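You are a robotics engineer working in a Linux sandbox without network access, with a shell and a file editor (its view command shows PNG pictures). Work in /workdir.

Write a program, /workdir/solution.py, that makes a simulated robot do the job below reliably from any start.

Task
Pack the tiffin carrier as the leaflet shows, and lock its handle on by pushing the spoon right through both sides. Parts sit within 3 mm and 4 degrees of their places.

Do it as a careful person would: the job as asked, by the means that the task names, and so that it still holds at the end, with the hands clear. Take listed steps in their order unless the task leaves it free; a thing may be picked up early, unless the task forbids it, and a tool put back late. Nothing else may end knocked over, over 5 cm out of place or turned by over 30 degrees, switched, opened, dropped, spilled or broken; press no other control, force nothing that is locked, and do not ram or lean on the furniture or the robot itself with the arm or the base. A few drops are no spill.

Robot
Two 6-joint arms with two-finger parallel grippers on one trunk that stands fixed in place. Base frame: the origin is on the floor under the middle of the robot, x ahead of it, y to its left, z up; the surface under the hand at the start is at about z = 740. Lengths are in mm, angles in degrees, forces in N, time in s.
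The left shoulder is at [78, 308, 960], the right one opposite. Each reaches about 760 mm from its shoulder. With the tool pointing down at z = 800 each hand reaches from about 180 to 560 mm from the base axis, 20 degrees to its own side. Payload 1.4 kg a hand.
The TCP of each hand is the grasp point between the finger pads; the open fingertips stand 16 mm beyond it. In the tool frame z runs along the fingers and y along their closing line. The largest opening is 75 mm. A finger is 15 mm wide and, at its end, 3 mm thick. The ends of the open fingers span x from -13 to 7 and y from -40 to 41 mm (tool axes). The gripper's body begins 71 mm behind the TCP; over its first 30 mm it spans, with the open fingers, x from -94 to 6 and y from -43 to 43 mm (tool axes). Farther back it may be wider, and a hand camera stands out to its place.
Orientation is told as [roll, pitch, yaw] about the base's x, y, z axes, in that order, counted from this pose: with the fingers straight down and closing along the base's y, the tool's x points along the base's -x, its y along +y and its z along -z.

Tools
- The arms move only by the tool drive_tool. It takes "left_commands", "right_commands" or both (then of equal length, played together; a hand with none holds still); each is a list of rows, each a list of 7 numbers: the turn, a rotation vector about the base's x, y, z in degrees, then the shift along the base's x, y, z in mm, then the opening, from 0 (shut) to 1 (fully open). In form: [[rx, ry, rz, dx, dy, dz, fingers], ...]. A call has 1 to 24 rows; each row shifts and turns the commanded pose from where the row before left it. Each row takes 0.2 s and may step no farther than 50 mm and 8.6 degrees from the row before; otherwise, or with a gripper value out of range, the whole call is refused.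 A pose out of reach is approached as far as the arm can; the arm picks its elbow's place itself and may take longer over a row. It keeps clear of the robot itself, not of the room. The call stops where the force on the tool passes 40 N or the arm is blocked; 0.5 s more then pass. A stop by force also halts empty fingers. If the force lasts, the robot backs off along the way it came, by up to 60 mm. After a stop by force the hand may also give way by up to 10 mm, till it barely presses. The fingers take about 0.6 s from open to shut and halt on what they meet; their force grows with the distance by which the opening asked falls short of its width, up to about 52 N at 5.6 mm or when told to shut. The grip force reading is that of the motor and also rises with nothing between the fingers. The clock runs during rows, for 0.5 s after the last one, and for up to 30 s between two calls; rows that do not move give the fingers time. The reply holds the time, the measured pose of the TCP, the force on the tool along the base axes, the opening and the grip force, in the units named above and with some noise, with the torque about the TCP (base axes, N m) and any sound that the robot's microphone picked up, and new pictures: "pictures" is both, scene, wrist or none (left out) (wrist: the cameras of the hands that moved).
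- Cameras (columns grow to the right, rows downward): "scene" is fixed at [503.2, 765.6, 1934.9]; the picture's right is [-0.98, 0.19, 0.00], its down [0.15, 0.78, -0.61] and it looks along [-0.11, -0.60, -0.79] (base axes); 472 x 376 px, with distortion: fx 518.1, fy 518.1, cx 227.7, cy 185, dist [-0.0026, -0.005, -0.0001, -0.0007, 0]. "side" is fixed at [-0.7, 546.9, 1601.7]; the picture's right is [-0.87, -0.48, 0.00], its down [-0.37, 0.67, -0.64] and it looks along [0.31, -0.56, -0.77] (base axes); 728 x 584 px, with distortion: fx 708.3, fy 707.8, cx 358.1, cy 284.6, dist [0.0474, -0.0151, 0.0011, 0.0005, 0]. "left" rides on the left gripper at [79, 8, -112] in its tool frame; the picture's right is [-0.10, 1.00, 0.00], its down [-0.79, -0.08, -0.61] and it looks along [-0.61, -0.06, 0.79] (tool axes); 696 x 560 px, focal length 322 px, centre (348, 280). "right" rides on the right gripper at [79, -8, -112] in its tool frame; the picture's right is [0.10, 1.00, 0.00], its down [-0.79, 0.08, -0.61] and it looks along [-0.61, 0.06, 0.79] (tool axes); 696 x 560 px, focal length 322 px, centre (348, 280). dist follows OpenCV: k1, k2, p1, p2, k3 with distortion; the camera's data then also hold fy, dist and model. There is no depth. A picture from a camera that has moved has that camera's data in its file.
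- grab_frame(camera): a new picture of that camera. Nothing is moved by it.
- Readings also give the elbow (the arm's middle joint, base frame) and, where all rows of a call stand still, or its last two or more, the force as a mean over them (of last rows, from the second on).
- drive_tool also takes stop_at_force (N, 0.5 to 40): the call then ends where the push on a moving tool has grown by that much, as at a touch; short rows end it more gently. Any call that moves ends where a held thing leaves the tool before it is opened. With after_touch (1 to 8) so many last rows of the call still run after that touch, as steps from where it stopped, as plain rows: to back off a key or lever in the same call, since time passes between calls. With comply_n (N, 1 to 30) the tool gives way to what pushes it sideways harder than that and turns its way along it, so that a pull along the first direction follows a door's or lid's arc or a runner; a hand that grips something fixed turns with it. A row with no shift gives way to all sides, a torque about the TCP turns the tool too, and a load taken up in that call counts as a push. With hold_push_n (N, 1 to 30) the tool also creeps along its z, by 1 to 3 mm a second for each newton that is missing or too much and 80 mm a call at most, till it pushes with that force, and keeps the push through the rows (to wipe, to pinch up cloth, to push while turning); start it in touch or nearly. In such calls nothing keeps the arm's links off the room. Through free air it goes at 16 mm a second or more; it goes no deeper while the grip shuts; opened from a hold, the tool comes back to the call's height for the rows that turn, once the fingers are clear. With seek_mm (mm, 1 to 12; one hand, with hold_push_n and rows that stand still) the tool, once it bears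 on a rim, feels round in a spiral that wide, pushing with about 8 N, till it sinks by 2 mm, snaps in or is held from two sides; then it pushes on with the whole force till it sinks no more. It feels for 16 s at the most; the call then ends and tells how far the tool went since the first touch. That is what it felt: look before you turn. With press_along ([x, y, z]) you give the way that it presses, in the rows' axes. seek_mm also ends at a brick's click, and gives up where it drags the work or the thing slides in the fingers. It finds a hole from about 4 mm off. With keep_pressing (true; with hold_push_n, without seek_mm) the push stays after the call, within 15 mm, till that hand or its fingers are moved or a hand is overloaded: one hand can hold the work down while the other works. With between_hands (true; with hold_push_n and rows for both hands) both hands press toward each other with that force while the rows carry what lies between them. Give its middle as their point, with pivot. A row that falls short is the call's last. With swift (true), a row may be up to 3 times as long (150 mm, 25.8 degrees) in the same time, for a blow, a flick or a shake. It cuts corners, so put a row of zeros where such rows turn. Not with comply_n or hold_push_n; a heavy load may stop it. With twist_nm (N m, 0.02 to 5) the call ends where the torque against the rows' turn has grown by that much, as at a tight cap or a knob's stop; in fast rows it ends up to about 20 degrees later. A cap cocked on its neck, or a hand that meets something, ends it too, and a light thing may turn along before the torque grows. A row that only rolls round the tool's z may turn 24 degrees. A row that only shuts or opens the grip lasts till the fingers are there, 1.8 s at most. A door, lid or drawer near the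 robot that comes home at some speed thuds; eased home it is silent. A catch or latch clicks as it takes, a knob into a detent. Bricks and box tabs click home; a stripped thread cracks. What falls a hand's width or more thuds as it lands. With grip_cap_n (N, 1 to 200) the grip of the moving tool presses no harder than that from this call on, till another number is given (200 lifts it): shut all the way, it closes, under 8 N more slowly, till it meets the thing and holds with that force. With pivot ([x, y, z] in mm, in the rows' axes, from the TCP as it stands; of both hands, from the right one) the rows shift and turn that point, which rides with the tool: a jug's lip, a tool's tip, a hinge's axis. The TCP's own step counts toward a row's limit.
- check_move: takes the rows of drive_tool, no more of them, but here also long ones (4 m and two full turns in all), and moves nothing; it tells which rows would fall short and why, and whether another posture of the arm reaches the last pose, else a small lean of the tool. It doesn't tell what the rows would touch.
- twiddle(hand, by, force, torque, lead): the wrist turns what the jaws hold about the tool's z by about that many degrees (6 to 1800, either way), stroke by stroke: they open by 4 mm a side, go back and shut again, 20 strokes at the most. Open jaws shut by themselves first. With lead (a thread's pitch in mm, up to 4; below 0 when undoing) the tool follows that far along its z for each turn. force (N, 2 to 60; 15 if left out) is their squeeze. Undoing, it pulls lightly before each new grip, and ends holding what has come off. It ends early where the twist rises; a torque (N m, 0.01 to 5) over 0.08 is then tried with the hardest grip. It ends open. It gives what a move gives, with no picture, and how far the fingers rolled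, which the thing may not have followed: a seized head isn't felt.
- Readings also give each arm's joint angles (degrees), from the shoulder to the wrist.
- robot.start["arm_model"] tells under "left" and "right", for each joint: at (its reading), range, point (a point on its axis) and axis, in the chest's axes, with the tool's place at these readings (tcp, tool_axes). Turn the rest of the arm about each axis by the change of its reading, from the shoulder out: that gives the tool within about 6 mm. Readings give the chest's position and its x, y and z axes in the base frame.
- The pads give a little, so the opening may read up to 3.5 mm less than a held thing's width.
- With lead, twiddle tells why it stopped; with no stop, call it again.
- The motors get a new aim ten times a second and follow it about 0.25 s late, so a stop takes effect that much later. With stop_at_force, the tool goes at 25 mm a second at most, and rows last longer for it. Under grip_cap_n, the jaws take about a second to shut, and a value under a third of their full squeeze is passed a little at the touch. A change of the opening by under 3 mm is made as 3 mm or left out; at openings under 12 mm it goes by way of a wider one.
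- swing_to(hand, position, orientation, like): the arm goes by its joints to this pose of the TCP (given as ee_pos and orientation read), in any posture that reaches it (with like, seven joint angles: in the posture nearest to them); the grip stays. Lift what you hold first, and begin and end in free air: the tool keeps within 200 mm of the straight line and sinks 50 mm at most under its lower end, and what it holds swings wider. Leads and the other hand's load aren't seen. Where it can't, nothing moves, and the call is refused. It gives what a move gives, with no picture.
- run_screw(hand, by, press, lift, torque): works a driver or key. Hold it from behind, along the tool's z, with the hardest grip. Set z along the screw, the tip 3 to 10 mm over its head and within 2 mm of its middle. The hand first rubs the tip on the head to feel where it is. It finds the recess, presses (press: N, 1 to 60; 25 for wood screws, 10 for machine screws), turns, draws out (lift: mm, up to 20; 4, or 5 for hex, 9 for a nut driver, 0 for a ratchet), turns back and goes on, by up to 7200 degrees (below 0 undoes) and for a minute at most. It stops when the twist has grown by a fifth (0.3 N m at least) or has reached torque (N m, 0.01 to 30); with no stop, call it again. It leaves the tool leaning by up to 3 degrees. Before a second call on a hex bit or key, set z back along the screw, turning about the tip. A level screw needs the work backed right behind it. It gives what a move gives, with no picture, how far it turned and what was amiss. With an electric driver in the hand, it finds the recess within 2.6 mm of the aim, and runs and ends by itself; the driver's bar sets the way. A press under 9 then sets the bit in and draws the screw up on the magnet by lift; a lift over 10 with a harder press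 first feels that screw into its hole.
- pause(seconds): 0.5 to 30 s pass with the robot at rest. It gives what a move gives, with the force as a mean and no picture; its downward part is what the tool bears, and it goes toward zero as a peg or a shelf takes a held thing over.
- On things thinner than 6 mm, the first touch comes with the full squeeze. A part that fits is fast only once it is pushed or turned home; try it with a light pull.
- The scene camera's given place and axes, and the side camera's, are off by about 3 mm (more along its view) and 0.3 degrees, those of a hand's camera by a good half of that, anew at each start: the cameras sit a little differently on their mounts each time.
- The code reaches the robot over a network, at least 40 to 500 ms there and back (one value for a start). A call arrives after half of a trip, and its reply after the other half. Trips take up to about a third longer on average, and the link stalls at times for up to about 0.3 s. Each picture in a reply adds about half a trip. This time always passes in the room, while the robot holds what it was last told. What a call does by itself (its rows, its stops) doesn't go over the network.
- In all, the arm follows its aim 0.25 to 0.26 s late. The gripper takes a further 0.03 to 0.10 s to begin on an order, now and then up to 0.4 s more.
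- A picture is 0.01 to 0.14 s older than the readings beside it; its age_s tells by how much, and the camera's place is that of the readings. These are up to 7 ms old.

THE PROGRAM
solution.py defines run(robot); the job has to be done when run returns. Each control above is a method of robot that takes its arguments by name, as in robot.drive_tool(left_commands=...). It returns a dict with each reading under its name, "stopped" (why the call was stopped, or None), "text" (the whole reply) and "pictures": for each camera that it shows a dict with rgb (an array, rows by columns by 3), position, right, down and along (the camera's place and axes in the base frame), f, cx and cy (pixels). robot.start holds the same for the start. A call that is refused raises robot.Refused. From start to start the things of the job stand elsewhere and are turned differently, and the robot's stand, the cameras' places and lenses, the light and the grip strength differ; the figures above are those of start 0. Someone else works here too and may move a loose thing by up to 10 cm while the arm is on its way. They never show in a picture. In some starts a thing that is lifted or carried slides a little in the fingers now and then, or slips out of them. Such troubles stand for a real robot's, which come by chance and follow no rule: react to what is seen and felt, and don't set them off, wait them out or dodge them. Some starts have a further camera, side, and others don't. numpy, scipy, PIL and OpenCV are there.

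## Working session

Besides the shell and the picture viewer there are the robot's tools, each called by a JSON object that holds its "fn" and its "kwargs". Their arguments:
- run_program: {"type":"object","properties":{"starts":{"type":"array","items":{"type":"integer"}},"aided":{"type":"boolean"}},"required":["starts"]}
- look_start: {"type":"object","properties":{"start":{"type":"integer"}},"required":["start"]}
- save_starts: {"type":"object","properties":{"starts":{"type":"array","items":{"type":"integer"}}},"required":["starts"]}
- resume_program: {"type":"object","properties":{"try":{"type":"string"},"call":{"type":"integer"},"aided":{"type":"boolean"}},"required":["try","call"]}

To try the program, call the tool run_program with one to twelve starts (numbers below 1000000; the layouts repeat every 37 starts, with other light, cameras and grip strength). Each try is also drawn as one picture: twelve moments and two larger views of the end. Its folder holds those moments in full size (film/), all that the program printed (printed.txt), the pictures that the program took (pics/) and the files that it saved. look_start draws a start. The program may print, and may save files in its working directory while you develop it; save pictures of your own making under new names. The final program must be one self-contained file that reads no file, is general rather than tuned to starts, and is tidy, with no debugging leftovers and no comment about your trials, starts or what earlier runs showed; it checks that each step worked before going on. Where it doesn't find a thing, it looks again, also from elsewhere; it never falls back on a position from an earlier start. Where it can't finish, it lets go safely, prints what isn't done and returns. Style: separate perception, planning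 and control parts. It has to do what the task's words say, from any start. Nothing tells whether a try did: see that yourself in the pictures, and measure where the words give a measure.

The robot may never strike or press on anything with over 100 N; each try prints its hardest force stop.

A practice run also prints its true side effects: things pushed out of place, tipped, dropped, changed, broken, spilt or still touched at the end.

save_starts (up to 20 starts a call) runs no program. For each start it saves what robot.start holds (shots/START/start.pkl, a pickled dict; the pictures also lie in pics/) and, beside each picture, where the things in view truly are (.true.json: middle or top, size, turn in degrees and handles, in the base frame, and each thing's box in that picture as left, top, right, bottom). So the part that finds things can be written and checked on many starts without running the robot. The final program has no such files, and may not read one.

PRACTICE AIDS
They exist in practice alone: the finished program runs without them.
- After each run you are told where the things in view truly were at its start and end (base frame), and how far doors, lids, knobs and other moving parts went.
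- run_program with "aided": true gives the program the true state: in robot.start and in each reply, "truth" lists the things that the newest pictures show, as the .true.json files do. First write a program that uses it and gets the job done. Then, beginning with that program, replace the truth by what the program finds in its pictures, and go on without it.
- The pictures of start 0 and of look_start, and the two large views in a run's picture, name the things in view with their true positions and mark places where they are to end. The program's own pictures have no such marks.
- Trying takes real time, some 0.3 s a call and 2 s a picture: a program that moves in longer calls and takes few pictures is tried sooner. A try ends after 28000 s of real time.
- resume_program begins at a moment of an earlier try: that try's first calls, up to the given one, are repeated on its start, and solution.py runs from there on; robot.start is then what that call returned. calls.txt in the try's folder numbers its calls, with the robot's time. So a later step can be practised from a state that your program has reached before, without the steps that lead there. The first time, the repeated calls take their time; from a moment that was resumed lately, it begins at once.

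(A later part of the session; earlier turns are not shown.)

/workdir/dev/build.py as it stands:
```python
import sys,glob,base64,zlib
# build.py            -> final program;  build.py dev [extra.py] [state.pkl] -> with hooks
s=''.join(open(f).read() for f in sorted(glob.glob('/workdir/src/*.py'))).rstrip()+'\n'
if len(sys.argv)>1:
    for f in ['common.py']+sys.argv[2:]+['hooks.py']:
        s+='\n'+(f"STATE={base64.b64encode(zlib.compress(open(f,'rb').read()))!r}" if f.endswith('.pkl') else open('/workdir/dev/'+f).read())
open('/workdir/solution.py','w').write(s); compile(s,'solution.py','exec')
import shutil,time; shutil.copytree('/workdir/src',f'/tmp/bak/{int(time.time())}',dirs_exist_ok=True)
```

```bash
cd /workdir && cat src/50_planning.py
```

```text
# =============================================================================
# Planning
# =============================================================================

ROOM_ROUND_FRAME = 128
NESTING_PLAY = 1.2
# The margin round the hand may sink this far into the table, so that the fingertips can brush it.
BRUSH = 2.5
HANDY, AWKWARD = 24, 42


class Trouble(Exception):
    """A step cannot go on as planned."""


class Workspace:
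    """The room that one hand has among the things, the walls and the other arm."""

    def __init__(self, scene, side, ignored=()):
        self.arm, self.random = scene.arms[side], scene.random
        self.walls = scene.table[1, 0] + 15, scene.table[0, 1] + 3
        self.obstacles = [(inverse(thing.place), solid) for thing in scene.things.values()
                          if thing.found and thing.holder != side and thing not in ignored
                          for solid in thing.shape.solids]
        self.obstacles += [(np.eye(4), solid) for solid in TRUNK_SOLIDS]
        for arm in scene.arms.values():
            self.obstacles += [(inverse(arm.shoulder.place), solid) for solid in SHOULDER_SOLIDS]
            if arm is not self.arm and arm not in ignored:
                self.keep_off(arm, arm.place)

    def keep_off(self, arm, tool):
        """Leaves room for the other arm with its tool at this pose."""
        hand = apply(tool, hand_balls(round(arm.opening))[:, :3])
        forearm = apply(arm.base, arm.chain.balls(arm.true_joints(tool[None])[0])[0])
        self.obstacles += [(np.eye(4), Balls(hand, 35)), (np.eye(4), Balls(forearm, 65))]

    def clearance(self, tools, balls, joints=None):
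        """For each tool pose, how far these balls, and the arm at these joints, stay clear."""
        points = balls[:, :3] @ tools[:, :3, :3].transpose(0, 2, 1) + tools[:, None, :3, 3]
        radii = balls[:, 3]
        if joints is not None:
            forearm = apply(self.arm.base, self.arm.chain.balls(joints))
            points = np.concatenate([points, forearm], axis=1)
            radii = np.r_[radii, np.full(forearm.shape[1], Chain.BALL_RADIUS)]
        gaps = np.minimum(self.walls[0] - points[..., 0], points[..., 1] - self.walls[1])
        gaps = np.minimum(gaps, points[..., 2] - TABLE_TOP + BRUSH)
        gaps = np.minimum(gaps - radii, 40).min(axis=1)
        low, high = (points - radii[:, None]).min(axis=1), (points + radii[:, None]).max(axis=1)
        for to_local, solid in self.obstacles:
            corners = apply(inverse(to_local), solid.corners)
            box_gaps = np.maximum(corners.min(axis=0) - high, low - corners.max(axis=0))
            near = box_gaps.max(axis=1) < gaps
            if near.any():
                distances = solid.distance(apply(to_local, points[near].reshape(-1, 3)))
                distances = distances.reshape(-1, len(radii)) - radii
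                gaps[near] = np.minimum(gaps[near], distances.min(axis=1))
        return gaps

    def frees_fingers(self, tool, *openings):
        """Whether the fingers can go from one opening to the other with the tool at this pose."""
        balls = np.vstack([hand_balls(round(opening)) for opening in np.linspace(*openings, 12)])
        return self.clearance(tool[None], balls)[0] > 3

    def cost(self, tools, opening):
        """How awkward each tool pose is; infinite where it is out of reach or meets something."""
        joints, room = self.arm.true_joints(tools)
        costs, usable = np.full(len(tools), np.inf), room > 3
        if usable.any():
            gaps = self.clearance(tools[usable], hand_balls(opening), joints[usable])
            costs[usable] = (np.where(gaps > 0, 30 / (abs(gaps) + 3), np.inf) + 40 / room[usable]
                             + ((joints[usable, 4] - 90) / 45) ** 2)
        return costs


class Route:
    """A short way from one tool pose to another that is in reach and clear of everything.

    A stop on it is the tool's position, its turn about the vertical, and the share that is
    done of the remaining turn. So a thing that is level at both ends stays level.
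    """

    def __init__(self, space, start, goal, balls):
        self.space, self.start, self.balls = space, start, balls
        ends = np.array([start, goal])
        joints, rooms = space.arm.true_joints(ends)
        self.room, self.end_gaps = min(3, rooms.min() - 0.5), space.clearance(ends, balls, joints)
        sweep = ((joints[1] - joints[0]) * space.arm.chain.senses)[[0, 5]].sum()
        turn = yawed(-sweep) @ goal @ inverse(start)
        sweep += np.arctan2(turn[1, 0] - turn[0, 1], turn[0, 0] + turn[1, 1]) / DEG
        self.remainder = turn_of(yawed(-sweep) @ goal @ inverse(start))
        self.ends = np.array([[*start[:3, 3], 0, 0], [*goal[:3, 3], sweep, 1]])
        self.scales = np.array([1, 1, 1.3, 2, 2 * np.linalg.norm(self.remainder)])

    def tools(self, stops):
        turns = (Rotation.from_rotvec(stops[:, 3:4] * DEG * UP)
                 * Rotation.from_rotvec(stops[:, 4:] * DEG * self.remainder))
        tools = np.tile(np.eye(4), (len(stops), 1, 1))
        tools[:, :3, :3], tools[:, :3, 3] = turns.as_matrix() @ self.start[:3, :3], stops[:, :3]
        return tools

    def clear(self, stops, margin):
        tools = self.tools(stops)
        joints, rooms = self.space.arm.true_joints(tools)
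        away = np.linalg.norm((stops[:, None] - self.ends) * self.scales, axis=2)
        wanted = np.minimum((self.end_gaps - 2 + 0.1 * away).min(axis=1), margin)
        return (rooms > self.room) & (self.space.clearance(tools, self.balls, joints) > wanted)

    def random_stop(self):
        random = self.space.random
        stop = random.uniform(self.ends.min(axis=0) - (130, 130, 0, 50, 0),
                              self.ends.max(axis=0) + (100, 130, 0, 50, 0))
        stop[2] = random.uniform(self.ends[:, 2].min(), TABLE_TOP + 380)
        return stop

    def grow(self, tree, aim, margin):
        """Extends the nearest of a list of ways towards a stop; tells whether it got there."""
        way = tree[np.linalg.norm(([way[-1] for way in tree] - aim) * self.scales, axis=1).argmin()]
        leg = self.evenly([way[-1], aim], 16)[1:]
        count = np.r_[self.clear(leg, margin), False].argmin()
        tree += [[*way, stop] for stop in leg[:count]]
        return count == len(leg)

    def search(self, margin):
        """Grows ways from both ends at random till two meet; gives their stops, or None."""
        outward, inward = [[self.ends[0]]], [[self.ends[1]]]
        for first, second in [(outward, inward), (inward, outward)] * 150:
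            if self.grow(first, second[-1][-1], margin):
                return outward[-1] + inward[-1][-2::-1]
            self.grow(first, self.random_stop(), margin)
        return None

    def shortened(self, stops, margin):
        """Cuts corners at random, in all of a stop's numbers or in some, where that stays clear."""
        random, stops = self.space.random, self.evenly(stops, 16)
        for _ in range(70):
            first, last = np.sort(random.integers(-3, len(stops) + 3, 2).clip(0, len(stops) - 1))
            part = stops[first:last + 1]
            cut = np.where(random.random(5) < 0.7, np.linspace(part[0], part[-1], len(part)), part)
            if abs(cut - part).max() > 2 and self.clear(cut, margin).all():
                part[:] = cut
        return stops

    def evenly(self, stops, step):
        marks = np.r_[0, np.linalg.norm(np.diff(stops, axis=0) * self.scales, axis=1).cumsum()]
        even = np.linspace(0, marks[-1], 2 + int(marks[-1] / step))
        return np.array([np.interp(even, marks, values) for values in np.transpose(stops)]).T

    def poses(self):
        for margin in (18, 12, 7):
            stops = self.search(margin)
            if stops:
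                return self.tools(self.evenly(self.shortened(stops, margin), 26)[1:])
        raise Trouble("there is no clear way for the hand")


def grasp(tip, heading=0.0, tilt=0.0, lean=0.0):
    """The tool's pose with its fingertips here, tilted ahead and leaning aside."""
    return (pose(tip, (0, 0, heading)) @ pose(turn=(lean, 0, 0)) @ pose(turn=(0, -tilt, 0))
            @ FINGERS_DOWN @ pose((0, 0, -16)))


def backed_off(tools, distance):
    """The tool drawn back halfway between upward and along its fingers, square to their closing."""
    across = tools[..., :3, 1]
    return shifted(tools, distance * unit(UP - across * across[..., 2:] - tools[..., :3, 2]))


def load_balls(thing, grip):
    """Small balls, in the tool's axes, on the outline of a thing held with this grip."""
    points = apply(inverse(grip), thing.shape.points)
    return np.c_[points, np.full(len(points), 2.0)]


class Hold:
    """How a kind of thing is held.

    Its grips are pairs of a penalty and the tool's pose in the thing's axes. Its spins are
    pairs of a penalty and a turn of the grip, by default about the vertical; where the thing
    is not round, the closing fingers turn it into line.
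    """

    def __init__(self, grips, width, mass, spins=None, loose=14):
        spins = spins or [(0, yawed(angle)) for angle in range(0, 360, 10)]
        self.penalties, self.grips = map(np.array, zip(*grips))
        self.spin_penalties, self.spins = map(np.array, zip(*spins))
        self.width, self.wide, self.loose, self.mass = width, width + 18, width + loose, mass

    def fits(self, opening):
        """Whether shut fingers that stand this far apart have the thing between them."""
        return max(self.width - 6, 0.8) < opening < self.width + 8


def tin_hold(mass):
    grips = [(((tilt - 10) / 9) ** 2,
              grasp((tilt / 5 - 3, side * 50.8, 28.5 + abs(tilt) / 10), 0, tilt))
             for side in (-1, 1) for tilt in (-20, -10, 0, 10, 20, 30, 40, 46, 52, 58)]
    return Hold(grips, 3, mass)


CUP_HOLD = Hold([(((tilt - 12) / 16) ** 2, grasp((0, 0, 15), 0, tilt))
                 for tilt in range(-12, 49, 6)], 42, 0.06, loose=8)
LID_HOLD = Hold([(((tilt - 12) / 14) ** 2, grasp((0, 0, 14), 0, tilt))
                 for tilt in range(-18, 46, 9)], 21, 0.08)
HANDLE_BAR = UP * 62
HANDLE_HOLD = Hold(
    [(((tilt - 24) / 14) ** 2, grasp(HANDLE_BAR, 0, tilt) @ pose((4, 0, 12)))
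     for tilt in range(-16, 73, 8)], 15, 0.1,
    [((skew / 10) ** 2, yawed(end + skew)) for end in (0, 180) for skew in range(-40, 41, 10)])
FALLEN_HANDLE_HOLD = Hold(
    [((tilt / 14) ** 2,
      pose(HANDLE_BAR, (-90, 0, 0)) @ grasp(UP * (abs(tilt) / 12 - 3.2), end, tilt))
     for end in (0, 180) for tilt in range(-20, 51, 10)], 15, 0.1,
    [((skew / 6) ** 2, pose(HANDLE_BAR, (-13, 0, 0)) @ pose(turn=(0, skew, 0)) @ pose(-HANDLE_BAR))
     for skew in range(-20, 21, 10)])
SPOON_HOLD = Hold(
    [(((tilt - 24) / 8) ** 2 + (lean / 4) ** 2 + (skew / 5) ** 2 + ((10 - depth) / 2) ** 2,
      grasp((69, 0, 7 - abs(lean) / 8), 180 + skew, tilt, lean) @ pose((3, 0, depth)))
     for skew in (-35, -20, -10, -5, 0, 5, 10, 20, 35) for tilt in (8, 16, 24, 32, 40)
     for lean in (-16, -11, -6, 0, 6, 11, 16) for depth in ((6, 10) if lean else (2, 4, 6, 10))],
    31, 0.03, [(0, np.eye(4))])
FRAME_HOLD = Hold([(((tilt - 5) / 12) ** 2, grasp((end * 56.5, 0, 186), heading, tilt))
                   for end in (-1, 1) for heading in (-90, 90) for tilt in range(-10, 41, 10)],
                  3, 0.25, [(0, np.eye(4))])
HOLDS = {"frame": FRAME_HOLD, "rice tin": tin_hold(0.27), "spinach tin": tin_hold(0.22),
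         "bean tin": tin_hold(0.21), "empty tin": tin_hold(0.08),
         "pickle cup": CUP_HOLD, "curd cup": CUP_HOLD,
         "lid": LID_HOLD, "handle": HANDLE_HOLD, "spoon": SPOON_HOLD}


class Target:
    """Where a thing is to go: level, at an offset from the foot of the stack or of a spot.

    Each of its ways lists the offsets, in its own axes, over which the thing may come in.
    """

    def __init__(self, offset, ways, yaws=range(0, 360, 5), below=None, frame=None):
        self.offset, self.ways, self.yaws, self.below, self.frame = offset, ways, yaws, below, frame

    def place(self, shift=(0, 0, 0), yaw=0):
        foot = pose(UP * TABLE_TOP)
        if self.frame:
            # The parts nest with some play, which is used to keep them near the frame's axis.
            middle = self.below.place[:2, 3]
            inward = apply(self.frame.place, UP * self.offset[2])[:2] - middle
            middle = middle + unit(inward) * min(np.linalg.norm(inward), NESTING_PLAY)
            foot = pose((*middle, self.frame.place[2, 3]), UP * yaw_of(self.frame.place))
        return foot @ pose(np.add(self.offset, shift), UP * yaw)

    def entered_by(self, thing):
        """Whether a thing is on the last straight stretch to its place in the frame."""
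        offset = apply(inverse(self.place()), thing.place[:3, 3])
        entry = np.array(self.ways[-1][-1])
        nearest = entry * np.clip(offset @ entry / (entry @ entry), 0, 1)
        return bool(self.frame) and math.dist(offset, nearest) < 10

    def way_out(self, thing):
        """The shift (base axes) that takes a thing that has entered back out into free air."""
        entry = self.place(self.ways[0][-1])[:3, 3]
        outward = unit(entry - self.place()[:3, 3])
        return outward * max((entry - thing.place[:3, 3]) @ outward, 0)


def side_ways(height):
    """The ways in between the uprights to a place at that height, from either side."""
    return [[(0, side * 70, lift), (0, side * 30, lift), (0, 0, lift)]
            for lift in np.arange(16, FRAME_HEIGHT - 15 - height, 35) for side in (-1, 1)]


def packing_targets(things):
    """The leaflet's steps in their order. The spoon's bowl ends on the frame's +x side."""
    frame = below = things["frame"]
    targets, height = {}, FRAME_FLOOR
    for name in ("rice tin", "spinach tin", "bean tin", "empty tin"):
        targets[name] = Target(UP * height, side_ways(height), below=below, frame=frame)
        below, height = things[name], height + TIN_PITCH
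    for name, x in (("pickle cup", 24), ("curd cup", -24)):
        offset = x, 0, height - TIN_PITCH + TIN_FLOOR
        targets[name] = Target(offset, [[UP * 50]], below=below, frame=frame)
    targets["lid"] = Target(UP * height, side_ways(height), below=below, frame=frame)
    targets["handle"] = Target(UP * HANDLE_SEAT, [[UP * 62]], (0, 180), frame, frame)
    targets["spoon"] = Target((17, 0, SPOON_SEAT), [[(150, 0, 0)]], (0,), frame, frame)
    return targets


Plan = collections.namedtuple("Plan", "cost side spin grip target yaw way", defaults=[None] * 6)
NO_PLAN = Plan(np.inf)


def cheapest(plans):
    return min(plans, key=lambda plan: plan.cost, default=NO_PLAN)


class Carry:
    """Plans how one hand takes a thing to a target, with the other arm out of the way."""

    def __init__(self, scene, side, thing):
        self.side, self.thing, self.hold = side, thing, HOLDS[thing.name]
        ignored = [thing, *scene.arms.values()]
        self.space = Workspace(scene, side, ignored)
        self.load_space = Workspace(scene, side, ignored + scene.stack())

    def grips_at(self, place):
        """For the thing at that place: its grips, what each costs, and the best spin of each."""
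        fallen = self.thing.shape is HANDLE and tilt_of(place) > 60
        hold = FALLEN_HANDLE_HOLD if fallen else self.hold
        opening = hold.loose if self.thing.parent else hold.wide
        tools = (place @ hold.spins[:, None] @ hold.grips).reshape(-1, 4, 4)
        costs = self.space.cost(tools, opening) + self.space.cost(backed_off(tools, 55), opening)
        costs = costs.reshape(len(hold.spins), -1) + hold.spin_penalties[:, None] + hold.penalties
        return hold.grips, costs.min(axis=0), hold.spins[costs.argmin(axis=0)]

    def from_place(self, place, target):
        return self.with_grips(target, *self.grips_at(place))

    def with_grips(self, target, grips, grip_costs=(0.0,), spins=(None,)):
        tools = np.array([target.place(yaw=yaw) for yaw in target.yaws])[:, None] @ grips
        tools, loose, best = tools.reshape(-1, 4, 4), self.hold.loose, NO_PLAN
        costs = 2 * self.space.cost(tools, loose) + self.space.cost(backed_off(tools, 45), loose)
        costs = costs.reshape(-1, len(grips)) + grip_costs
        for turn, index in zip(*np.unravel_index(np.argsort(costs, axis=None)[:30], costs.shape)):
            grip, yaw = grips[index], target.yaws[turn]
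            for way in target.ways:
                distance = apart_sideways(target.place(way[0]), self.thing.place)
                cost = costs[turn, index] + way[0][2] / 20 + distance / 40
                if cost + 2 < best.cost:
                    cost += self.way_cost([target.place(shift, yaw) @ grip for shift in way], grip)
                    plan = Plan(cost, self.side, spins[index], grip, target, yaw, way)
                    best = cheapest([best, plan])
        return best

    def way_cost(self, tools, grip):
        gap = self.load_space.clearance(np.array(tools), load_balls(self.thing, grip)).min()
        if gap <= 6:
            return np.inf
        return self.space.cost(np.array(tools), self.hold.width).max() + 30 / gap


def plan_view(scene, space, thing, outline, direction, angle):
    """A tool pose from which a hand sees this outline of a thing, at that angle from a line."""
    points = apply(thing.place, outline[:, :3])
    middle = points.mean(axis=0)
    choices = np.array(list(itertools.product(
        range(-120, 121, 12), range(-10, 65, 12), (170, 210, 250, 300))))
    tools = np.array([grasp(middle, heading, tilt)
                      @ pose((0.36 * distance - 79, 0, 128 - 0.93 * distance))
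                      for heading, tilt, distance in choices])
    eyes = (tools @ space.arm.mount)[:, :3, 3]
    rays = unit(eyes - middle)
    angles, elevations = np.arccos(abs(rays @ unit(direction))) / DEG, np.arcsin(rays[:, 2]) / DEG
    costs = (3 * space.cost(tools, 75) + choices[:, 2] / 15
             + abs(angles - angle) / 3 + np.maximum(20 - elevations, 0))
    if costs.min() == np.inf:
        raise Trouble(f"the {space.arm.side} hand cannot get a view of the {thing.name}")
    return tools[min(np.argsort(costs)[:40], key=lambda index: (
        costs[index] - 25 * scene.unhidden(eyes[index], points, thing).mean()))]


def free_gaps(scene, spots, ignored):
    """How far each of these spots on the table is from its edges and from the things on it."""
    gaps = np.minimum(spots - scene.table[0], scene.table[1] - spots).min(axis=1) - 15
    points = np.c_[spots, np.full(len(spots), TABLE_TOP + 10)]
    for to_local, solid in Workspace(scene, "left", [*ignored, *scene.arms.values()]).obstacles:
        gaps = np.minimum(gaps, solid.distance(apply(to_local, points)))
    return gaps


def table_spots(scene, thing, stand):
    """Free spots away from the frame's stand where a thing can be set down, the handiest first."""
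    if thing.shape is SPOON and scene.things["rest"].found:
        places = [scene.things["rest"].place @ yawed(end) @ pose((12, 0, 0)) for end in (0, 180)]
        return [Target((*place[:2, 3], REST_HEIGHT), [[UP * 40]], [yaw_of(place)])
                for place in places]
    spots = TABLE_GRID[::5, ::5, :2].reshape(-1, 2)
    radius = np.linalg.norm(thing.shape.points[:, :2], axis=1).max()
    gaps = free_gaps(scene, spots, [thing]) - radius
    free = (gaps > 10) & (np.linalg.norm(spots - stand, axis=1) > ROOM_ROUND_FRAME + 10)
    spots, gaps, chosen = spots[free], gaps[free], []
    for spot in spots[np.argsort(np.linalg.norm(spots - (350, 0), axis=1) + 2000 / gaps)]:
        if all(math.dist(spot, other) > 60 for other in chosen):
            chosen.append(spot)
    return [Target((*spot, 0), [[UP * 40]], range(0, 360, 15)) for spot in chosen[:10]]


def carry_from(scene, thing, place, target):
    return cheapest(Carry(scene, side, thing).from_place(place, target) for side in scene.arms)


def direct_carry(scene, thing, target):
    if thing.holder:
        return Carry(scene, thing.holder, thing).with_grips(target, inverse(thing.local)[None])
    return carry_from(scene, thing, thing.place, target)


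def plan_carry(scene, thing, target):
    """The best way to bring a thing to its target, or to a spot from where it can get there."""
    best = direct_carry(scene, thing, target)
    if best.cost < (np.inf if thing.holder else AWKWARD):
        return best
    for spot in table_spots(scene, thing, target.place()[:2, 3]):
        turns = [(yaw,) for yaw in spot.yaws] if thing.shape.symmetry else [spot.yaws]
        for yaws in turns:
            first = direct_carry(scene, thing, Target(spot.offset, spot.ways, yaws))
            if first.cost + 10 < best.cost:
                onward = carry_from(scene, thing, spot.place(yaw=yaws[0]), target)
                best = cheapest([best, first._replace(cost=first.cost + onward.cost)])
    if best.cost == np.inf:
        raise Trouble(f"no hand can bring the {thing.name} to its place")
    return best


def plan_aside(scene, thing):
    """The best way to set a held thing down on the table."""
    spots = table_spots(scene, thing, scene.things["frame"].place[:2, 3])
    plan = cheapest(direct_carry(scene, thing, spot) for spot in spots)
    if plan.cost == np.inf:
        raise Trouble(f"there is no room to set the {thing.name} down")
    return plan


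def movable_things(scene):
    return [thing for thing in map(scene.things.get, HOLDS)
            if thing.found and thing not in scene.stack() and thing.shape is not SPOON]


def can_grip(scene, thing):
    return thing.holder or any(Carry(scene, side, thing).grips_at(thing.place)[1].min() < np.inf
                               for side in scene.arms)


def plan_clearing(scene, thing):
    """A neighbour that keeps the hands from a thing, with a spot to move it to; or None."""
    others = [other for other in movable_things(scene) if other is not thing]
    for other in sorted(others, key=lambda other: apart(other.place, thing.place))[:5]:
        for spot in table_spots(scene, other, scene.things["frame"].place[:2, 3]):
            stands, other.local = other.local, spot.place()
            helps, other.local = can_grip(scene, thing), stands
            if helps and direct_carry(scene, other, spot).target:
                return other, spot
    return None


def stand_costs(scene, places):
    """For each of these poses of the frame, how awkward the right hand's last steps would be."""
    tools = np.array([grasp((23, 0, 195), 180, 6), grasp((-23, 0, 145), 180, 36),
                      grasp((0, 0, 275), 180, 32), grasp((236, 0, 190), 180, 24),
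                      grasp((236, 0, 190), 180, 24, -24)])
    space = Workspace(scene, "right", [*scene.arms.values(), *map(scene.things.get, HOLDS)])
    costs = space.cost((places[:, None] @ tools).reshape(-1, 4, 4), 31)
    return costs.reshape(len(places), -1).sum(axis=1)


def plan_stand(scene):
    """The next thing to move, with its target, to have the frame stand handy; None if it does."""
    frame = scene.things["frame"]
    present = stand_costs(scene, frame.place[None])[0]
    if present < HANDY:
        return None
    movable = movable_things(scene)
    spots = frame.place[:2, 3] + np.mgrid[-225:121:15, -210:211:15].reshape(2, -1).T
    reach = np.linalg.norm(spots - scene.arms["right"].shoulder.place[:2, 3], axis=1)
    spots = spots[(abs(reach - 400) < 80) & (free_gaps(scene, spots, movable + scene.stack()) > 70)]
    places = np.array([pose((*spot, TABLE_TOP), UP * yaw)
                       for spot in spots for yaw in range(-140, -90, 8)])
    in_the_way = [[thing for thing in movable
                   if apart_sideways(thing.place, place) < ROOM_ROUND_FRAME] for place in places]
    costs = (stand_costs(scene, places) + [10 * len(things) for things in in_the_way]
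             + np.linalg.norm((places - frame.place)[:, :3, 3], axis=1) / 25)
    for index in np.argsort(costs)[:12]:
        if costs[index] + 8 < present:
            spot, (thing, *_) = places[index, :2, 3], in_the_way[index] + [frame]
            targets = ([Target((*spot, 0), [[UP * 25]], [yaw_of(places[index])])] if thing is frame
                       else table_spots(scene, thing, spot))
            plan = cheapest(direct_carry(scene, thing, target) for target in targets)
            if plan.target:
                return thing, plan.target
    return None
```

```bash
cd /workdir && cat src/65_moves.py src/70_job.py
```

```text
# =============================================================================
# Control: picking a thing up and putting it in its place
# =============================================================================


def pick(hand, thing, plan):
    hold = HOLDS[thing.name]

    def tool(distance):
        return backed_off(thing.place @ plan.spin @ plan.grip, distance)

    opening = hold.loose if thing.parent else hold.wide
    hand.travel(tool(55), opening)
    hand.look(thing)
    try:
        hand.slide(tool(22))
        hand.look(thing)
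        hand.mend(tool(22))
        hand.slide(tool(0), 8)
        hand.look(thing)
        hand.ease(tool(0), 1 if thing.parent else 1.4)
        hand.set_fingers(0)
        if not hold.fits(hand.arm.opening):
            hand.set_fingers(opening)
            thing.missing = not thing.parent
            raise Trouble(f"the fingers missed the {thing.name}")
    except Trouble:
        hand.slide(backed_off(hand.arm.place, 35))
        thing.doubt(spread(0, 3, 3, 0))
        raise
    thing.turn(plan.spin)
    hand.scene.gripped(thing, hand.arm, plan.grip)
    hand.arm.load = sum(HOLDS[part.name].mass for part in hand.scene.stack(thing))
    hand.arm.load_at = apply(thing.local, UP * 15)
    if not plan.target.entered_by(thing):
        hand.slide(shifted(hand.arm.place, UP * 26))
        hand.look(thing)


class Placing:
    """Sets a held thing down on its target. Offsets from the target are in the target's axes."""

    # The point of the thing that is lined up, and how much its misses along each axis count.
    POINT, WEIGHTS = (0, 0, 0), (1, 1, 0.5)

    def __init__(self, hand, other_hand, thing, plan):
        self.hand, self.other_hand, self.watched = hand, other_hand, False
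        self.thing, self.target, self.way, self.yaw = thing, plan.target, plan.way, plan.yaw
        self.slant = 0

    def tool(self, offset):
        place = self.target.place(offset) @ pose(turn=(0, self.slant, 0)) @ yawed(self.yaw)
        return place @ inverse(self.thing.local)

    def offset(self):
        return apply(inverse(self.target.place()) @ self.thing.place, self.POINT) - self.POINT

    def look(self, *wanted):
        if self.target.frame:
            self.target.frame.doubt(spread(0, 0.3, 0.3, 0))
        self.thing.doubt((0.1 if self.watched else 0.04) * SLIDE, about=self.hand.arm.place)
        if self.watched:
            self.other_hand.look()
        return self.hand.look(*wanted)

    def watch(self):
        """Has the other hand's camera watch the top of the frame from the side, if it can."""
        frame, space = self.target.frame, Workspace(self.hand.scene, self.other_hand.side)
        space.keep_off(self.hand.arm, self.tool(UP * 0))
        with contextlib.suppress(Trouble):
            top = FRAME.outline[FRAME.outline[:, 2] > 180]
            self.other_hand.turn_to(frame, top, frame.place[:3, 1], 0, space)
            self.watched = True

    def slide(self, offset):
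        self.hand.slide(self.tool(offset), 6)
        self.look()

    def creep(self, offset):
        self.hand.rattle(self.tool(offset))
        return self.look()

    def line_up(self, offset, tolerance=0.8, rounds=3):
        def miss():
            return np.linalg.norm((self.offset() - offset) * self.WEIGHTS)

        for _ in range(rounds):
            if miss() > tolerance + 0.3:
                self.hand.ease(self.tool(offset), tolerance, miss)
                self.look()

    def run(self):
        if not self.target.entered_by(self.thing):
            self.bring_near()
        elif not self.thing.shape.symmetry:
            self.yaw = yaw_of(inverse(self.target.place()) @ self.thing.place)
        self.bring_home()
        self.let_go()

    def bring_near(self):
        self.hand.travel(self.tool(self.way[0]))
        self.look(*([self.thing, self.target.frame] if self.target.frame else []))
        self.hand.ease(self.tool(self.way[0]), 2.5)
        for offset in self.way[1:]:
            self.slide(offset)

    def bring_home(self):
        self.slide(UP * 9)
        self.creep(UP * 0)

    def let_go(self):
        self.thing.attach(self.target.frame)
        self.hand.set_fingers(HOLDS[self.thing.name].loose)
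        self.hand.arm.load = 0
        self.hand.slide(backed_off(self.hand.arm.place, 45), 7)
        self.thing.doubt(spread(2, 2, 1, 1.5))
        if self.target.frame:
            self.target.frame.doubt(spread(0, 1, 1, 0))
        self.hand.look()


class Nesting(Placing):
    """Centres a round part over the one below, and again just short of resting on it."""

    def bring_home(self):
        self.slide(UP * 9)
        self.line_up(UP * 7, 1.1, 2)
        self.line_up(UP * 1)


class SlippingOn(Placing):
    """Hooks one of the handle's sleeves over its upright, draws it close, and lowers the other."""

    WEIGHTS = (1, 1, 0.7)
    CLEAR = FRAME_HEIGHT - HANDLE_SEAT

    def bring_home(self):
        self.watch()
        self.look()
        self.enter()
        self.slide(UP * 8)
        self.creep(UP * 0)

    def enter(self):
        """Hooks the sleeve under the wrist first: a hand that bears down gives way from there."""
        near = -np.sign(self.hand.arm.place[:3, 2] @ self.target.place()[:3, 0])
        for draw in (1.5, 2.5, 0.5):
            if self.offset()[2] < self.CLEAR:
                self.slide((*self.offset()[:2], self.CLEAR + 9))
            self.slant = 3.5 * near
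            self.slide((2 * near, 0, self.CLEAR + 9))
            self.line_up((2 * near, 0, self.CLEAR + 7))
            self.hand.rattle(self.tool((2 * near, 0, self.CLEAR)))
            self.creep((-draw * near, 0, self.CLEAR - 0.5))
            self.slant = 0
            if self.sinks(near * np.array([-draw, 1, 0])):
                return
        raise Trouble("the handle does not go over the uprights")

    def sinks(self, shifts):
        """Lowers the sleeves; if they catch under the uprights' tips, tries the next shift."""
        for shift in shifts:
            self.creep((shift, 0, self.CLEAR - 10))
            depth = self.CLEAR - self.offset()[2]
            if not 4 < depth < 7.3:
                return depth > 4
            self.hand.rattle(self.tool(UP * (self.CLEAR - 5)))
        return False


class Threading(Placing):
    """Pushes the spoon through the slots of both sides, lining its tip up before each."""

    POINT, WEIGHTS = (-91, 0, 5.2), (0.4, 1, 0.8)
    # The offsets at which the tip comes to each side, and how high it goes to clear the slots.
    SIDES, RISE = (136, 19), 2.8

    def bring_home(self):
        self.watch()
        self.look()
        for side in self.SIDES:
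            if self.offset()[0] > side - 10:
                for distance in np.arange(side + 8, self.offset()[0] - 10, 19)[::-1]:
                    if not self.push((distance, 0, self.RISE)):
                        raise Trouble("the spoon sticks in the slot")
                self.enter(side)
        for _ in range(3):
            self.creep((0.7, 0, 0.5))
            if -0.3 < self.offset()[0] < 1.3:
                break

    def push(self, offset):
        """Creeps on; tells whether the spoon got there and left the carrier standing as it was."""
        stand = self.target.place()[:2, 3]
        merits = self.creep(offset)
        return (self.offset()[0] < offset[0] + 4 and (merits["handle"] or 1) > 0.4
                and math.dist(stand, self.target.place()[:2, 3]) < 3)

    def enter(self, side):
        """Goes in by small, rising steps: a tip that meets the wall dips as the wrist gives."""
        for aside, rise in ((0, 0), (0, 2), (0, -2), (1.5, 1), (-1.5, 1)):
            self.line_up((side + 4, aside, self.RISE + rise))
            before = self.hand.arm.place
            for depth in (0, 2, 4):
                self.hand.rattle(self.tool((side - depth, aside, self.RISE + rise + depth / 2)))
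            if self.push((side - 13, aside, self.RISE + 1)):
                return
            self.hand.rattle(before)
            self.look(self.target.frame)
        raise Trouble("the spoon does not go into the slot")


# =============================================================================
# Control: the job
# =============================================================================

LOOKOUTS = {
    "right": [((250, -290, 984), 0, 3), ((403, -290, 984), -5, 12), ((332, -127, 984), 55, 15)],
    "left": [((256, 120, 984), -5, 5), ((404, 150, 984), 0, 15), ((342, 66, 984), -60, 15)]}
ATTEMPTS = 10
PACKINGS = {"handle": SlippingOn, "spoon": Threading}
OTHER = {"left": "right", "right": "left"}


class Job:
    def __init__(self, robot):
        self.scene = Scene(robot.start)
        self.things, self.frame = self.scene.things, self.scene.things["frame"]
        self.hands = {side: Hand(robot, self.scene, side) for side in self.scene.arms}
        self.targets = packing_targets(self.things)
        self.to_do = list(self.targets)

    def hand(self, side):
        """That hand, with the other one parked out of its way."""
        other = self.hands[OTHER[side]]
        if math.dist(other.arm.place[:3, 3], PARKED[other.side][0]) > 60:
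            other.visit(*PARKED[other.side])
        return self.hands[side]

    def survey(self):
        scene, pictures = self.scene, []
        self.hands["left"].slide(grasp(*PARKED["left"]), 35)
        for side, lookouts in LOOKOUTS.items():
            hand = self.hands[side]
            for lookout in lookouts:
                hand.follow(between(hand.arm.place, grasp(*lookout), 30, 6))
                pictures.append(hand.picture())
                scene.take_bearings(pictures[-1])
            hand.follow(between(hand.arm.place, grasp(*PARKED[side]), 30, 6))
        scene.measure_table(pictures)
        for thing in self.things.values():
            if not thing.found:
                scene.search(pictures, thing)

    def find(self, things):
        """Looks for missing things from both hands' lookouts, and then close to where they were."""
        pictures, last = [], things[0].place[:3, 3]
        for side in sorted(LOOKOUTS, key=lambda side: math.dist(PARKED[side][0], last)):
            for lookout in LOOKOUTS[side]:
                if any(thing.missing for thing in things):
                    with contextlib.suppress(Trouble):
                        self.hand(side).visit(*lookout)
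                        pictures.append(self.hands[side].picture())
                        self.scene.take_bearings(pictures[-1])
            for thing in things:
                if thing.missing and pictures:
                    self.scene.search(pictures, thing, anyhow=True)
        for thing in things:
            if thing.missing and thing.found and not self.frame.missing:
                with contextlib.suppress(Trouble):
                    close_up = self.go_near(thing).picture()
                    self.scene.observe(close_up)
                    self.scene.search([*pictures, close_up], thing, anyhow=True)

    def go_near(self, thing):
        """Gives the nearer hand a close view of a thing, from a new direction."""
        hand = min(self.hands.values(), key=lambda hand: apart(hand.arm.place, thing.place))
        hand.turn_to(thing, thing.shape.outline, (thing.place - hand.arm.camera.place)[:3, 3], 35)
        return hand

    def inspect(self, thing):
        hand = self.go_near(thing)
        thing.doubt(spread(1, 1, 1, 0.5))
        hand.look(thing)

    def sits(self, thing, tolerance):
        """Whether a thing has been packed, and is seen to lie level and at its place."""
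        if thing.parent is not self.frame:
            return False
        self.inspect(thing)
        target, large = self.targets[thing.name], thing.shape.radius > 50
        error = inverse(target.place()) @ thing.place
        if abs(error[2, 3]) > 3 or tilt_of(error) > (1.6 if large else 3.5):
            return False
        self.scene.settled(thing, target.offset[2])
        if large:
            return apart_sideways(self.frame.place, thing.place) < min(tolerance + 0.6, 2.6)
        return apart_sideways(target.place(), thing.place) < tolerance

    def check_grip(self, thing):
        """Draws a held thing back out of the frame, or notes that it has left the fingers."""
        hand, target = self.hands[thing.holder], self.targets.get(thing.name)
        entered = target and target.entered_by(thing)
        if HOLDS[thing.name].fits(hand.arm.opening):
            if entered:
                hand.slide(shifted(hand.arm.place, target.way_out(thing)), 3)
            return
        hand.arm.load = 0
        if entered:
            thing.attach(self.frame)
            thing.local[2, 3] = target.offset[2]
            thing.doubt(spread(3, 3, 3, 2))
        else:
            self.scene.dropped(thing)

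    def free_hands(self, keep=None):
        """Checks what the hands hold, and sets it down unless it is the thing to keep."""
        for thing in self.things.values():
            if isinstance(thing.parent, Arm):
                self.check_grip(thing)
                if thing.holder and thing is not keep:
                    self.put(thing, plan_aside(self.scene, thing))

    def take_stock(self, thing):
        """Makes sure where the thing and the frame are, and finds whatever has gone missing."""
        self.free_hands(keep=thing)
        missing = [other for other in map(self.things.get, HOLDS) if other.missing]
        if missing:
            self.find(missing)
        for needed in (self.frame, thing):
            if needed.missing:
                raise Trouble(f"the {needed.name} is nowhere to be seen")

    def carry(self, thing, target):
        """Brings a thing to its target, or a stage nearer."""
        if not thing.holder:
            plan = plan_carry(self.scene, thing, target)
            pick(self.hand(plan.side), thing, plan)
        self.put(thing, plan_carry(self.scene, thing, target))

    def put(self, thing, plan):
        kind = PACKINGS.get(thing.name, Nesting) if plan.target.frame else Placing
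        kind(self.hand(plan.side), self.hands[OTHER[plan.side]], thing, plan).run()
        if not plan.target.frame and thing.shape is not SPOON and tilt_of(thing.place) < 5:
            self.scene.settled(thing)

    def arrange(self):
        """Stands the frame where the right hand can do the last steps, making room if need be."""
        move = None
        for _ in range(ATTEMPTS):
            with retrying():
                self.take_stock(move[0] if move else self.frame)
                if not (move and move[0].holder):
                    move = plan_stand(self.scene)
                if not move:
                    return
                self.carry(*move)

    def make_way(self, thing):
        """Clears the room round a thing; where that would not help, it has to be sought anew."""
        self.inspect(thing)
        if can_grip(self.scene, thing):
            return
        move = plan_clearing(self.scene, thing)
        if not move:
            thing.missing = not thing.parent
            raise Trouble(f"no hand can get at the {thing.name}")
        self.carry(*move)

    def pack(self, thing):
        """Puts a thing in its place. If that fails twice with one grip, it is gripped anew."""
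        retries = 0
        for tolerance in np.linspace(1.5, 2.6, ATTEMPTS):
            with retrying():
                self.take_stock(thing)
                if self.sits(thing, tolerance):
                    return
                retries = retries + 1 if thing.holder else 0
                if retries > 1:
                    self.free_hands()
                if not can_grip(self.scene, thing):
                    self.make_way(thing)
                self.carry(thing, self.targets[thing.name])
        if not self.sits(thing, 2.8):
            raise Trouble(f"the {thing.name} would not go into its place")

    def work(self):
        self.survey()
        for name in self.targets:
            if len(self.scene.stack()) < 3:
                self.arrange()
            self.pack(self.things[name])
            self.to_do.remove(name)

    def clear_away(self):
        """Sets down whatever is still held, and takes both hands out of the way."""
        for _ in range(3):
            with retrying():
                self.free_hands()
        for hand in self.hands.values():
            with contextlib.suppress(Trouble):
                hand.visit(*PARKED[hand.side])


@contextlib.contextmanager
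def retrying():
    try:
        yield
    except Trouble as trouble:
        print(f"Trying again: {trouble}.")


def run(robot):
    job = Job(robot)
    try:
        job.work()
        print("The carrier is packed and its handle is locked on.")
    except Trouble as trouble:
        print(f"Stopped: {trouble}. Not done: {', '.join(job.to_do)}.")
    job.clear_away()
```

```bash
cd /workdir && python3 dev/build.py && wc -l solution.py && grep -nE "open\(|pickle\.|imwrite|imread|truth|import |print\(|np\.save|np\.load|\bos\." solution.py; python3 -m pyflakes solution.py 2>&1 | head; cat src/60_hand.py
```

```text
2300 solution.py
11:import collections
12:import contextlib
13:import functools
14:import itertools
15:import math
17:import cv2
18:import numpy as np
19:from scipy.linalg import block_diag
20:from scipy.ndimage import gaussian_filter
21:from scipy.spatial import ConvexHull, cKDTree
22:from scipy.spatial.transform import Rotation
2290:        print(f"Trying again: {trouble}.")
2297:        print("The carrier is packed and its handle is locked on.")
2299:        print(f"Stopped: {trouble}. Not done: {', '.join(job.to_do)}.")
python3.13: No module named pyflakes


# =============================================================================
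# Control: one hand
# =============================================================================

PARKED = {"left": ((270, 330, 985), 0, 5), "right": ((260, -300, 985), 0, 5)}


class Hand:
    """Brings one soft arm to true poses, against the friction in its joints."""

    COMPLIANCE = np.array([0.72, 0.72, 0.72, 5.7, 5.7, 5.7])
    FRICTION = np.array([0.28, 0.4, 0.35, 0.55, 0.5, 0.4])
    USUAL_BIAS = np.array([0, 0.1, 0.15, -0.1, 0, 0])
    BIAS_RANGE = np.array([0.8, 1.0, 1.5, 2.0, 1.2, 0.8])
    FULL_OPENING = 75.0

    def __init__(self, robot, scene, side):
        self.robot, self.scene, self.side, self.arm = robot, scene, side, scene.arms[side]
        self.opening = robot.start[side + "_gripper_width"]
        self.bias = self.USUAL_BIAS

    def sag(self, joints):
        """How far the joints would rest from their commands if they had no friction."""
        arm, torques = self.arm, self.arm.chain.weight_torques
        by_load = torques(joints, arm.load, arm.load_at) - torques(joints)
        return self.bias + self.COMPLIANCE * by_load

    def friction(self, joints):
        torques = self.arm.chain.weight_torques(joints, self.arm.load, self.arm.load_at)
        return self.FRICTION + 0.05 * abs(torques)

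    def shakes(self, count):
        """Offsets for so many joint commands, which swing just beyond the friction and fade out."""
        sizes = np.r_[np.minimum(0.9 + 0.1 * np.arange(count - 1), 1.8)[::-1], 0]
        return np.outer(sizes * np.resize([1, -1], count)[::-1],
                        self.friction(self.arm.joints) * [1, 1, -1, 1, 1, 1])

    def drive(self, commands):
        """Plays a list of joint commands."""
        rows, last = [], self.arm.chain.forward(self.arm.command)[0]
        for before, command in zip([self.arm.command, *commands], commands):
            count = 2 + int(abs(command - before).max() / 8)
            for joints in np.linspace(before, command, count)[1:]:
                for tool in between(last, self.arm.chain.forward(joints)[0], 48, 8.4):
                    rows.append([*turn_of(tool @ inverse(last)), *(tool - last)[:3, 3],
                                 min(self.opening / self.FULL_OPENING, 1)])
                    last = tool
        self.arm.command = commands[-1]
        for part in np.array_split(rows, math.ceil(len(rows) / 24)):
            try:
                reply = self.robot.drive_tool(**{self.side + "_commands": part.tolist()})
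            except self.robot.Refused:
                raise self.halted("was refused a move") from None
            self.arm.read(reply)
            if "left the tool" in reply["text"]:
                self.arm.load = 0
                raise self.halted("lost its hold")
            if reply["stopped"] or "out of reach" in reply["text"]:
                raise self.halted("stopped short")

    def halted(self, reason):
        """A halt leaves both arms' commands in doubt, so they are set to where the arms stand."""
        self.bias = self.USUAL_BIAS
        for side, arm in self.scene.arms.items():
            arm.command = arm.joints
            with contextlib.suppress(self.robot.Refused):
                arm.read(self.robot.swing_to(hand=side, like=np.insert(arm.joints, 2, 0).tolist(),
                                             **told_pose(arm.chain.forward(arm.joints)[0])))
        return Trouble(f"the {self.side} hand {reason}")

    def trace(self, tools):
        """Moves through true poses, each joint's command leading by what its friction takes."""
        path = self.arm.readings_at(np.array(tools))
        ways = np.tanh(np.diff(path, axis=0, prepend=[self.arm.joints]) / 0.03)
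        commands = [joints - self.sag(joints) + way * self.friction(joints)
                    for joints, way in zip(path, ways)]
        self.drive(commands + commands[-1:])

    def follow(self, tools):
        """Moves through true poses, and a little way back if something holds the hand up."""
        way = [self.arm.place, *tools]
        self.trace(tools)
        if self.miss(tools[-1]) > 20:
            misses = [self.miss(tool) for tool in way]
            way_back = way[np.argmin(misses)::-1]
            self.trace([tool for tool in way_back if self.miss(tool) < min(misses) + 60])
            raise self.halted("met something on its way")

    def slide(self, goal, step=12.0):
        self.follow(between(self.arm.place, goal, step, 3.0))

    def travel(self, goal, opening=None):
        """Moves along a clear route; an opening that is given is set where there is room for it."""
        space = Workspace(self.scene, self.side)
        if opening not in (None, self.opening):
            if not space.frees_fingers(self.arm.place, self.arm.opening, opening):
                roomy = space.frees_fingers(goal, self.arm.opening, opening)
                self.travel(goal if roomy else grasp(*PARKED[self.side]))
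            self.set_fingers(opening)
        balls = [load_balls(thing, inverse(thing.place) @ self.arm.place)
                 for thing in self.scene.things.values() if thing.holder == self.side]
        balls.append(hand_balls(round(self.arm.opening)))
        self.bias = 0.7 * self.bias + 0.3 * self.USUAL_BIAS
        self.follow(Route(space, self.arm.place, goal, np.vstack(balls)).poses())

    def visit(self, tip, heading, tilt):
        """Travels to a place above the table; a thing in the hand stays level."""
        goal = grasp(tip, heading, tilt)
        if self.arm.load:
            across = self.arm.place[:3, 1]
            goal[:3, :3] = (yawed(heading + np.arctan2(*across[:2]) / DEG) @ self.arm.place)[:3, :3]
        self.travel(goal, None if self.arm.load else self.FULL_OPENING)

    def rattle(self, goal):
        """Makes a short, slow move with rattling commands, which free the joints."""
        start, joints = self.arm.readings_at(np.array([self.arm.place, goal]))
        steps = min(int(self.miss(goal)) + 1, 15)
        path = np.r_[np.linspace(start, joints, steps + 1)[1:], [joints] * min(12, 24 - steps)]
        self.drive(path - self.sag(joints) + self.shakes(len(path)))
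        return self.arm.joints + self.scene.belief.mean[self.arm.play] * self.arm.pull - joints

    def miss(self, goal):
        return apart(goal, self.arm.place)

    def ease(self, goal, tolerance, miss=None):
        """Brings the tool exactly to its goal, in free air; miss() may tell how far off it is."""
        misses = []
        for gain in (0.6, 0.4, 0.3, 0.25, 0.2, 0.2, 0.15, 0.15):
            unusual = self.bias - self.USUAL_BIAS + gain * np.clip(self.rattle(goal), -1, 1)
            self.bias = self.USUAL_BIAS + np.clip(unusual, -self.BIAS_RANGE, self.BIAS_RANGE)
            misses.append(miss() if miss else self.miss(goal))
            if misses[-1] < tolerance * 1.15 ** (len(misses) - 1):
                return
            if len(misses) > 3 and min(misses) > tolerance + 3.5:
                raise self.halted("is held back by something")

    def mend(self, goal):
        """Eases the tool to its goal if the last move has left it well off."""
        if self.miss(goal) > 3.5:
            self.ease(goal, 2)

    def set_fingers(self, opening):
        self.opening = opening
        self.drive([self.arm.command] * 2)

    def picture(self):
        data = self.robot.grab_frame(camera=self.side)["pictures"][self.side]
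        return self.scene.picture(self.side, data)

    def look(self, *wanted):
        """Takes a picture; unless hidden, these things have to show where they are expected."""
        picture = self.picture()
        merits = self.scene.observe(picture)
        for thing in wanted:
            if isinstance(thing.parent, Thing) and (merits[thing.name] or 1) < 0.55:
                merits.update(self.scene.follow(picture, thing))
            seen = [merits.get(part.name) for part in self.scene.stack(thing)]
            if max(filter(None, seen), default=1) < LIKELY:
                if not thing.holder:
                    thing.lose()
                raise Trouble(f"the {thing.name} is not where it was")
        return merits

    def turn_to(self, thing, outline, direction, angle, space=None):
        """Goes where the camera sees this outline of a thing, at that angle from a line."""
        space = space or Workspace(self.scene, self.side)
        view = plan_view(self.scene, space, thing, outline, direction, angle)
        self.travel(view, self.FULL_OPENING)
```

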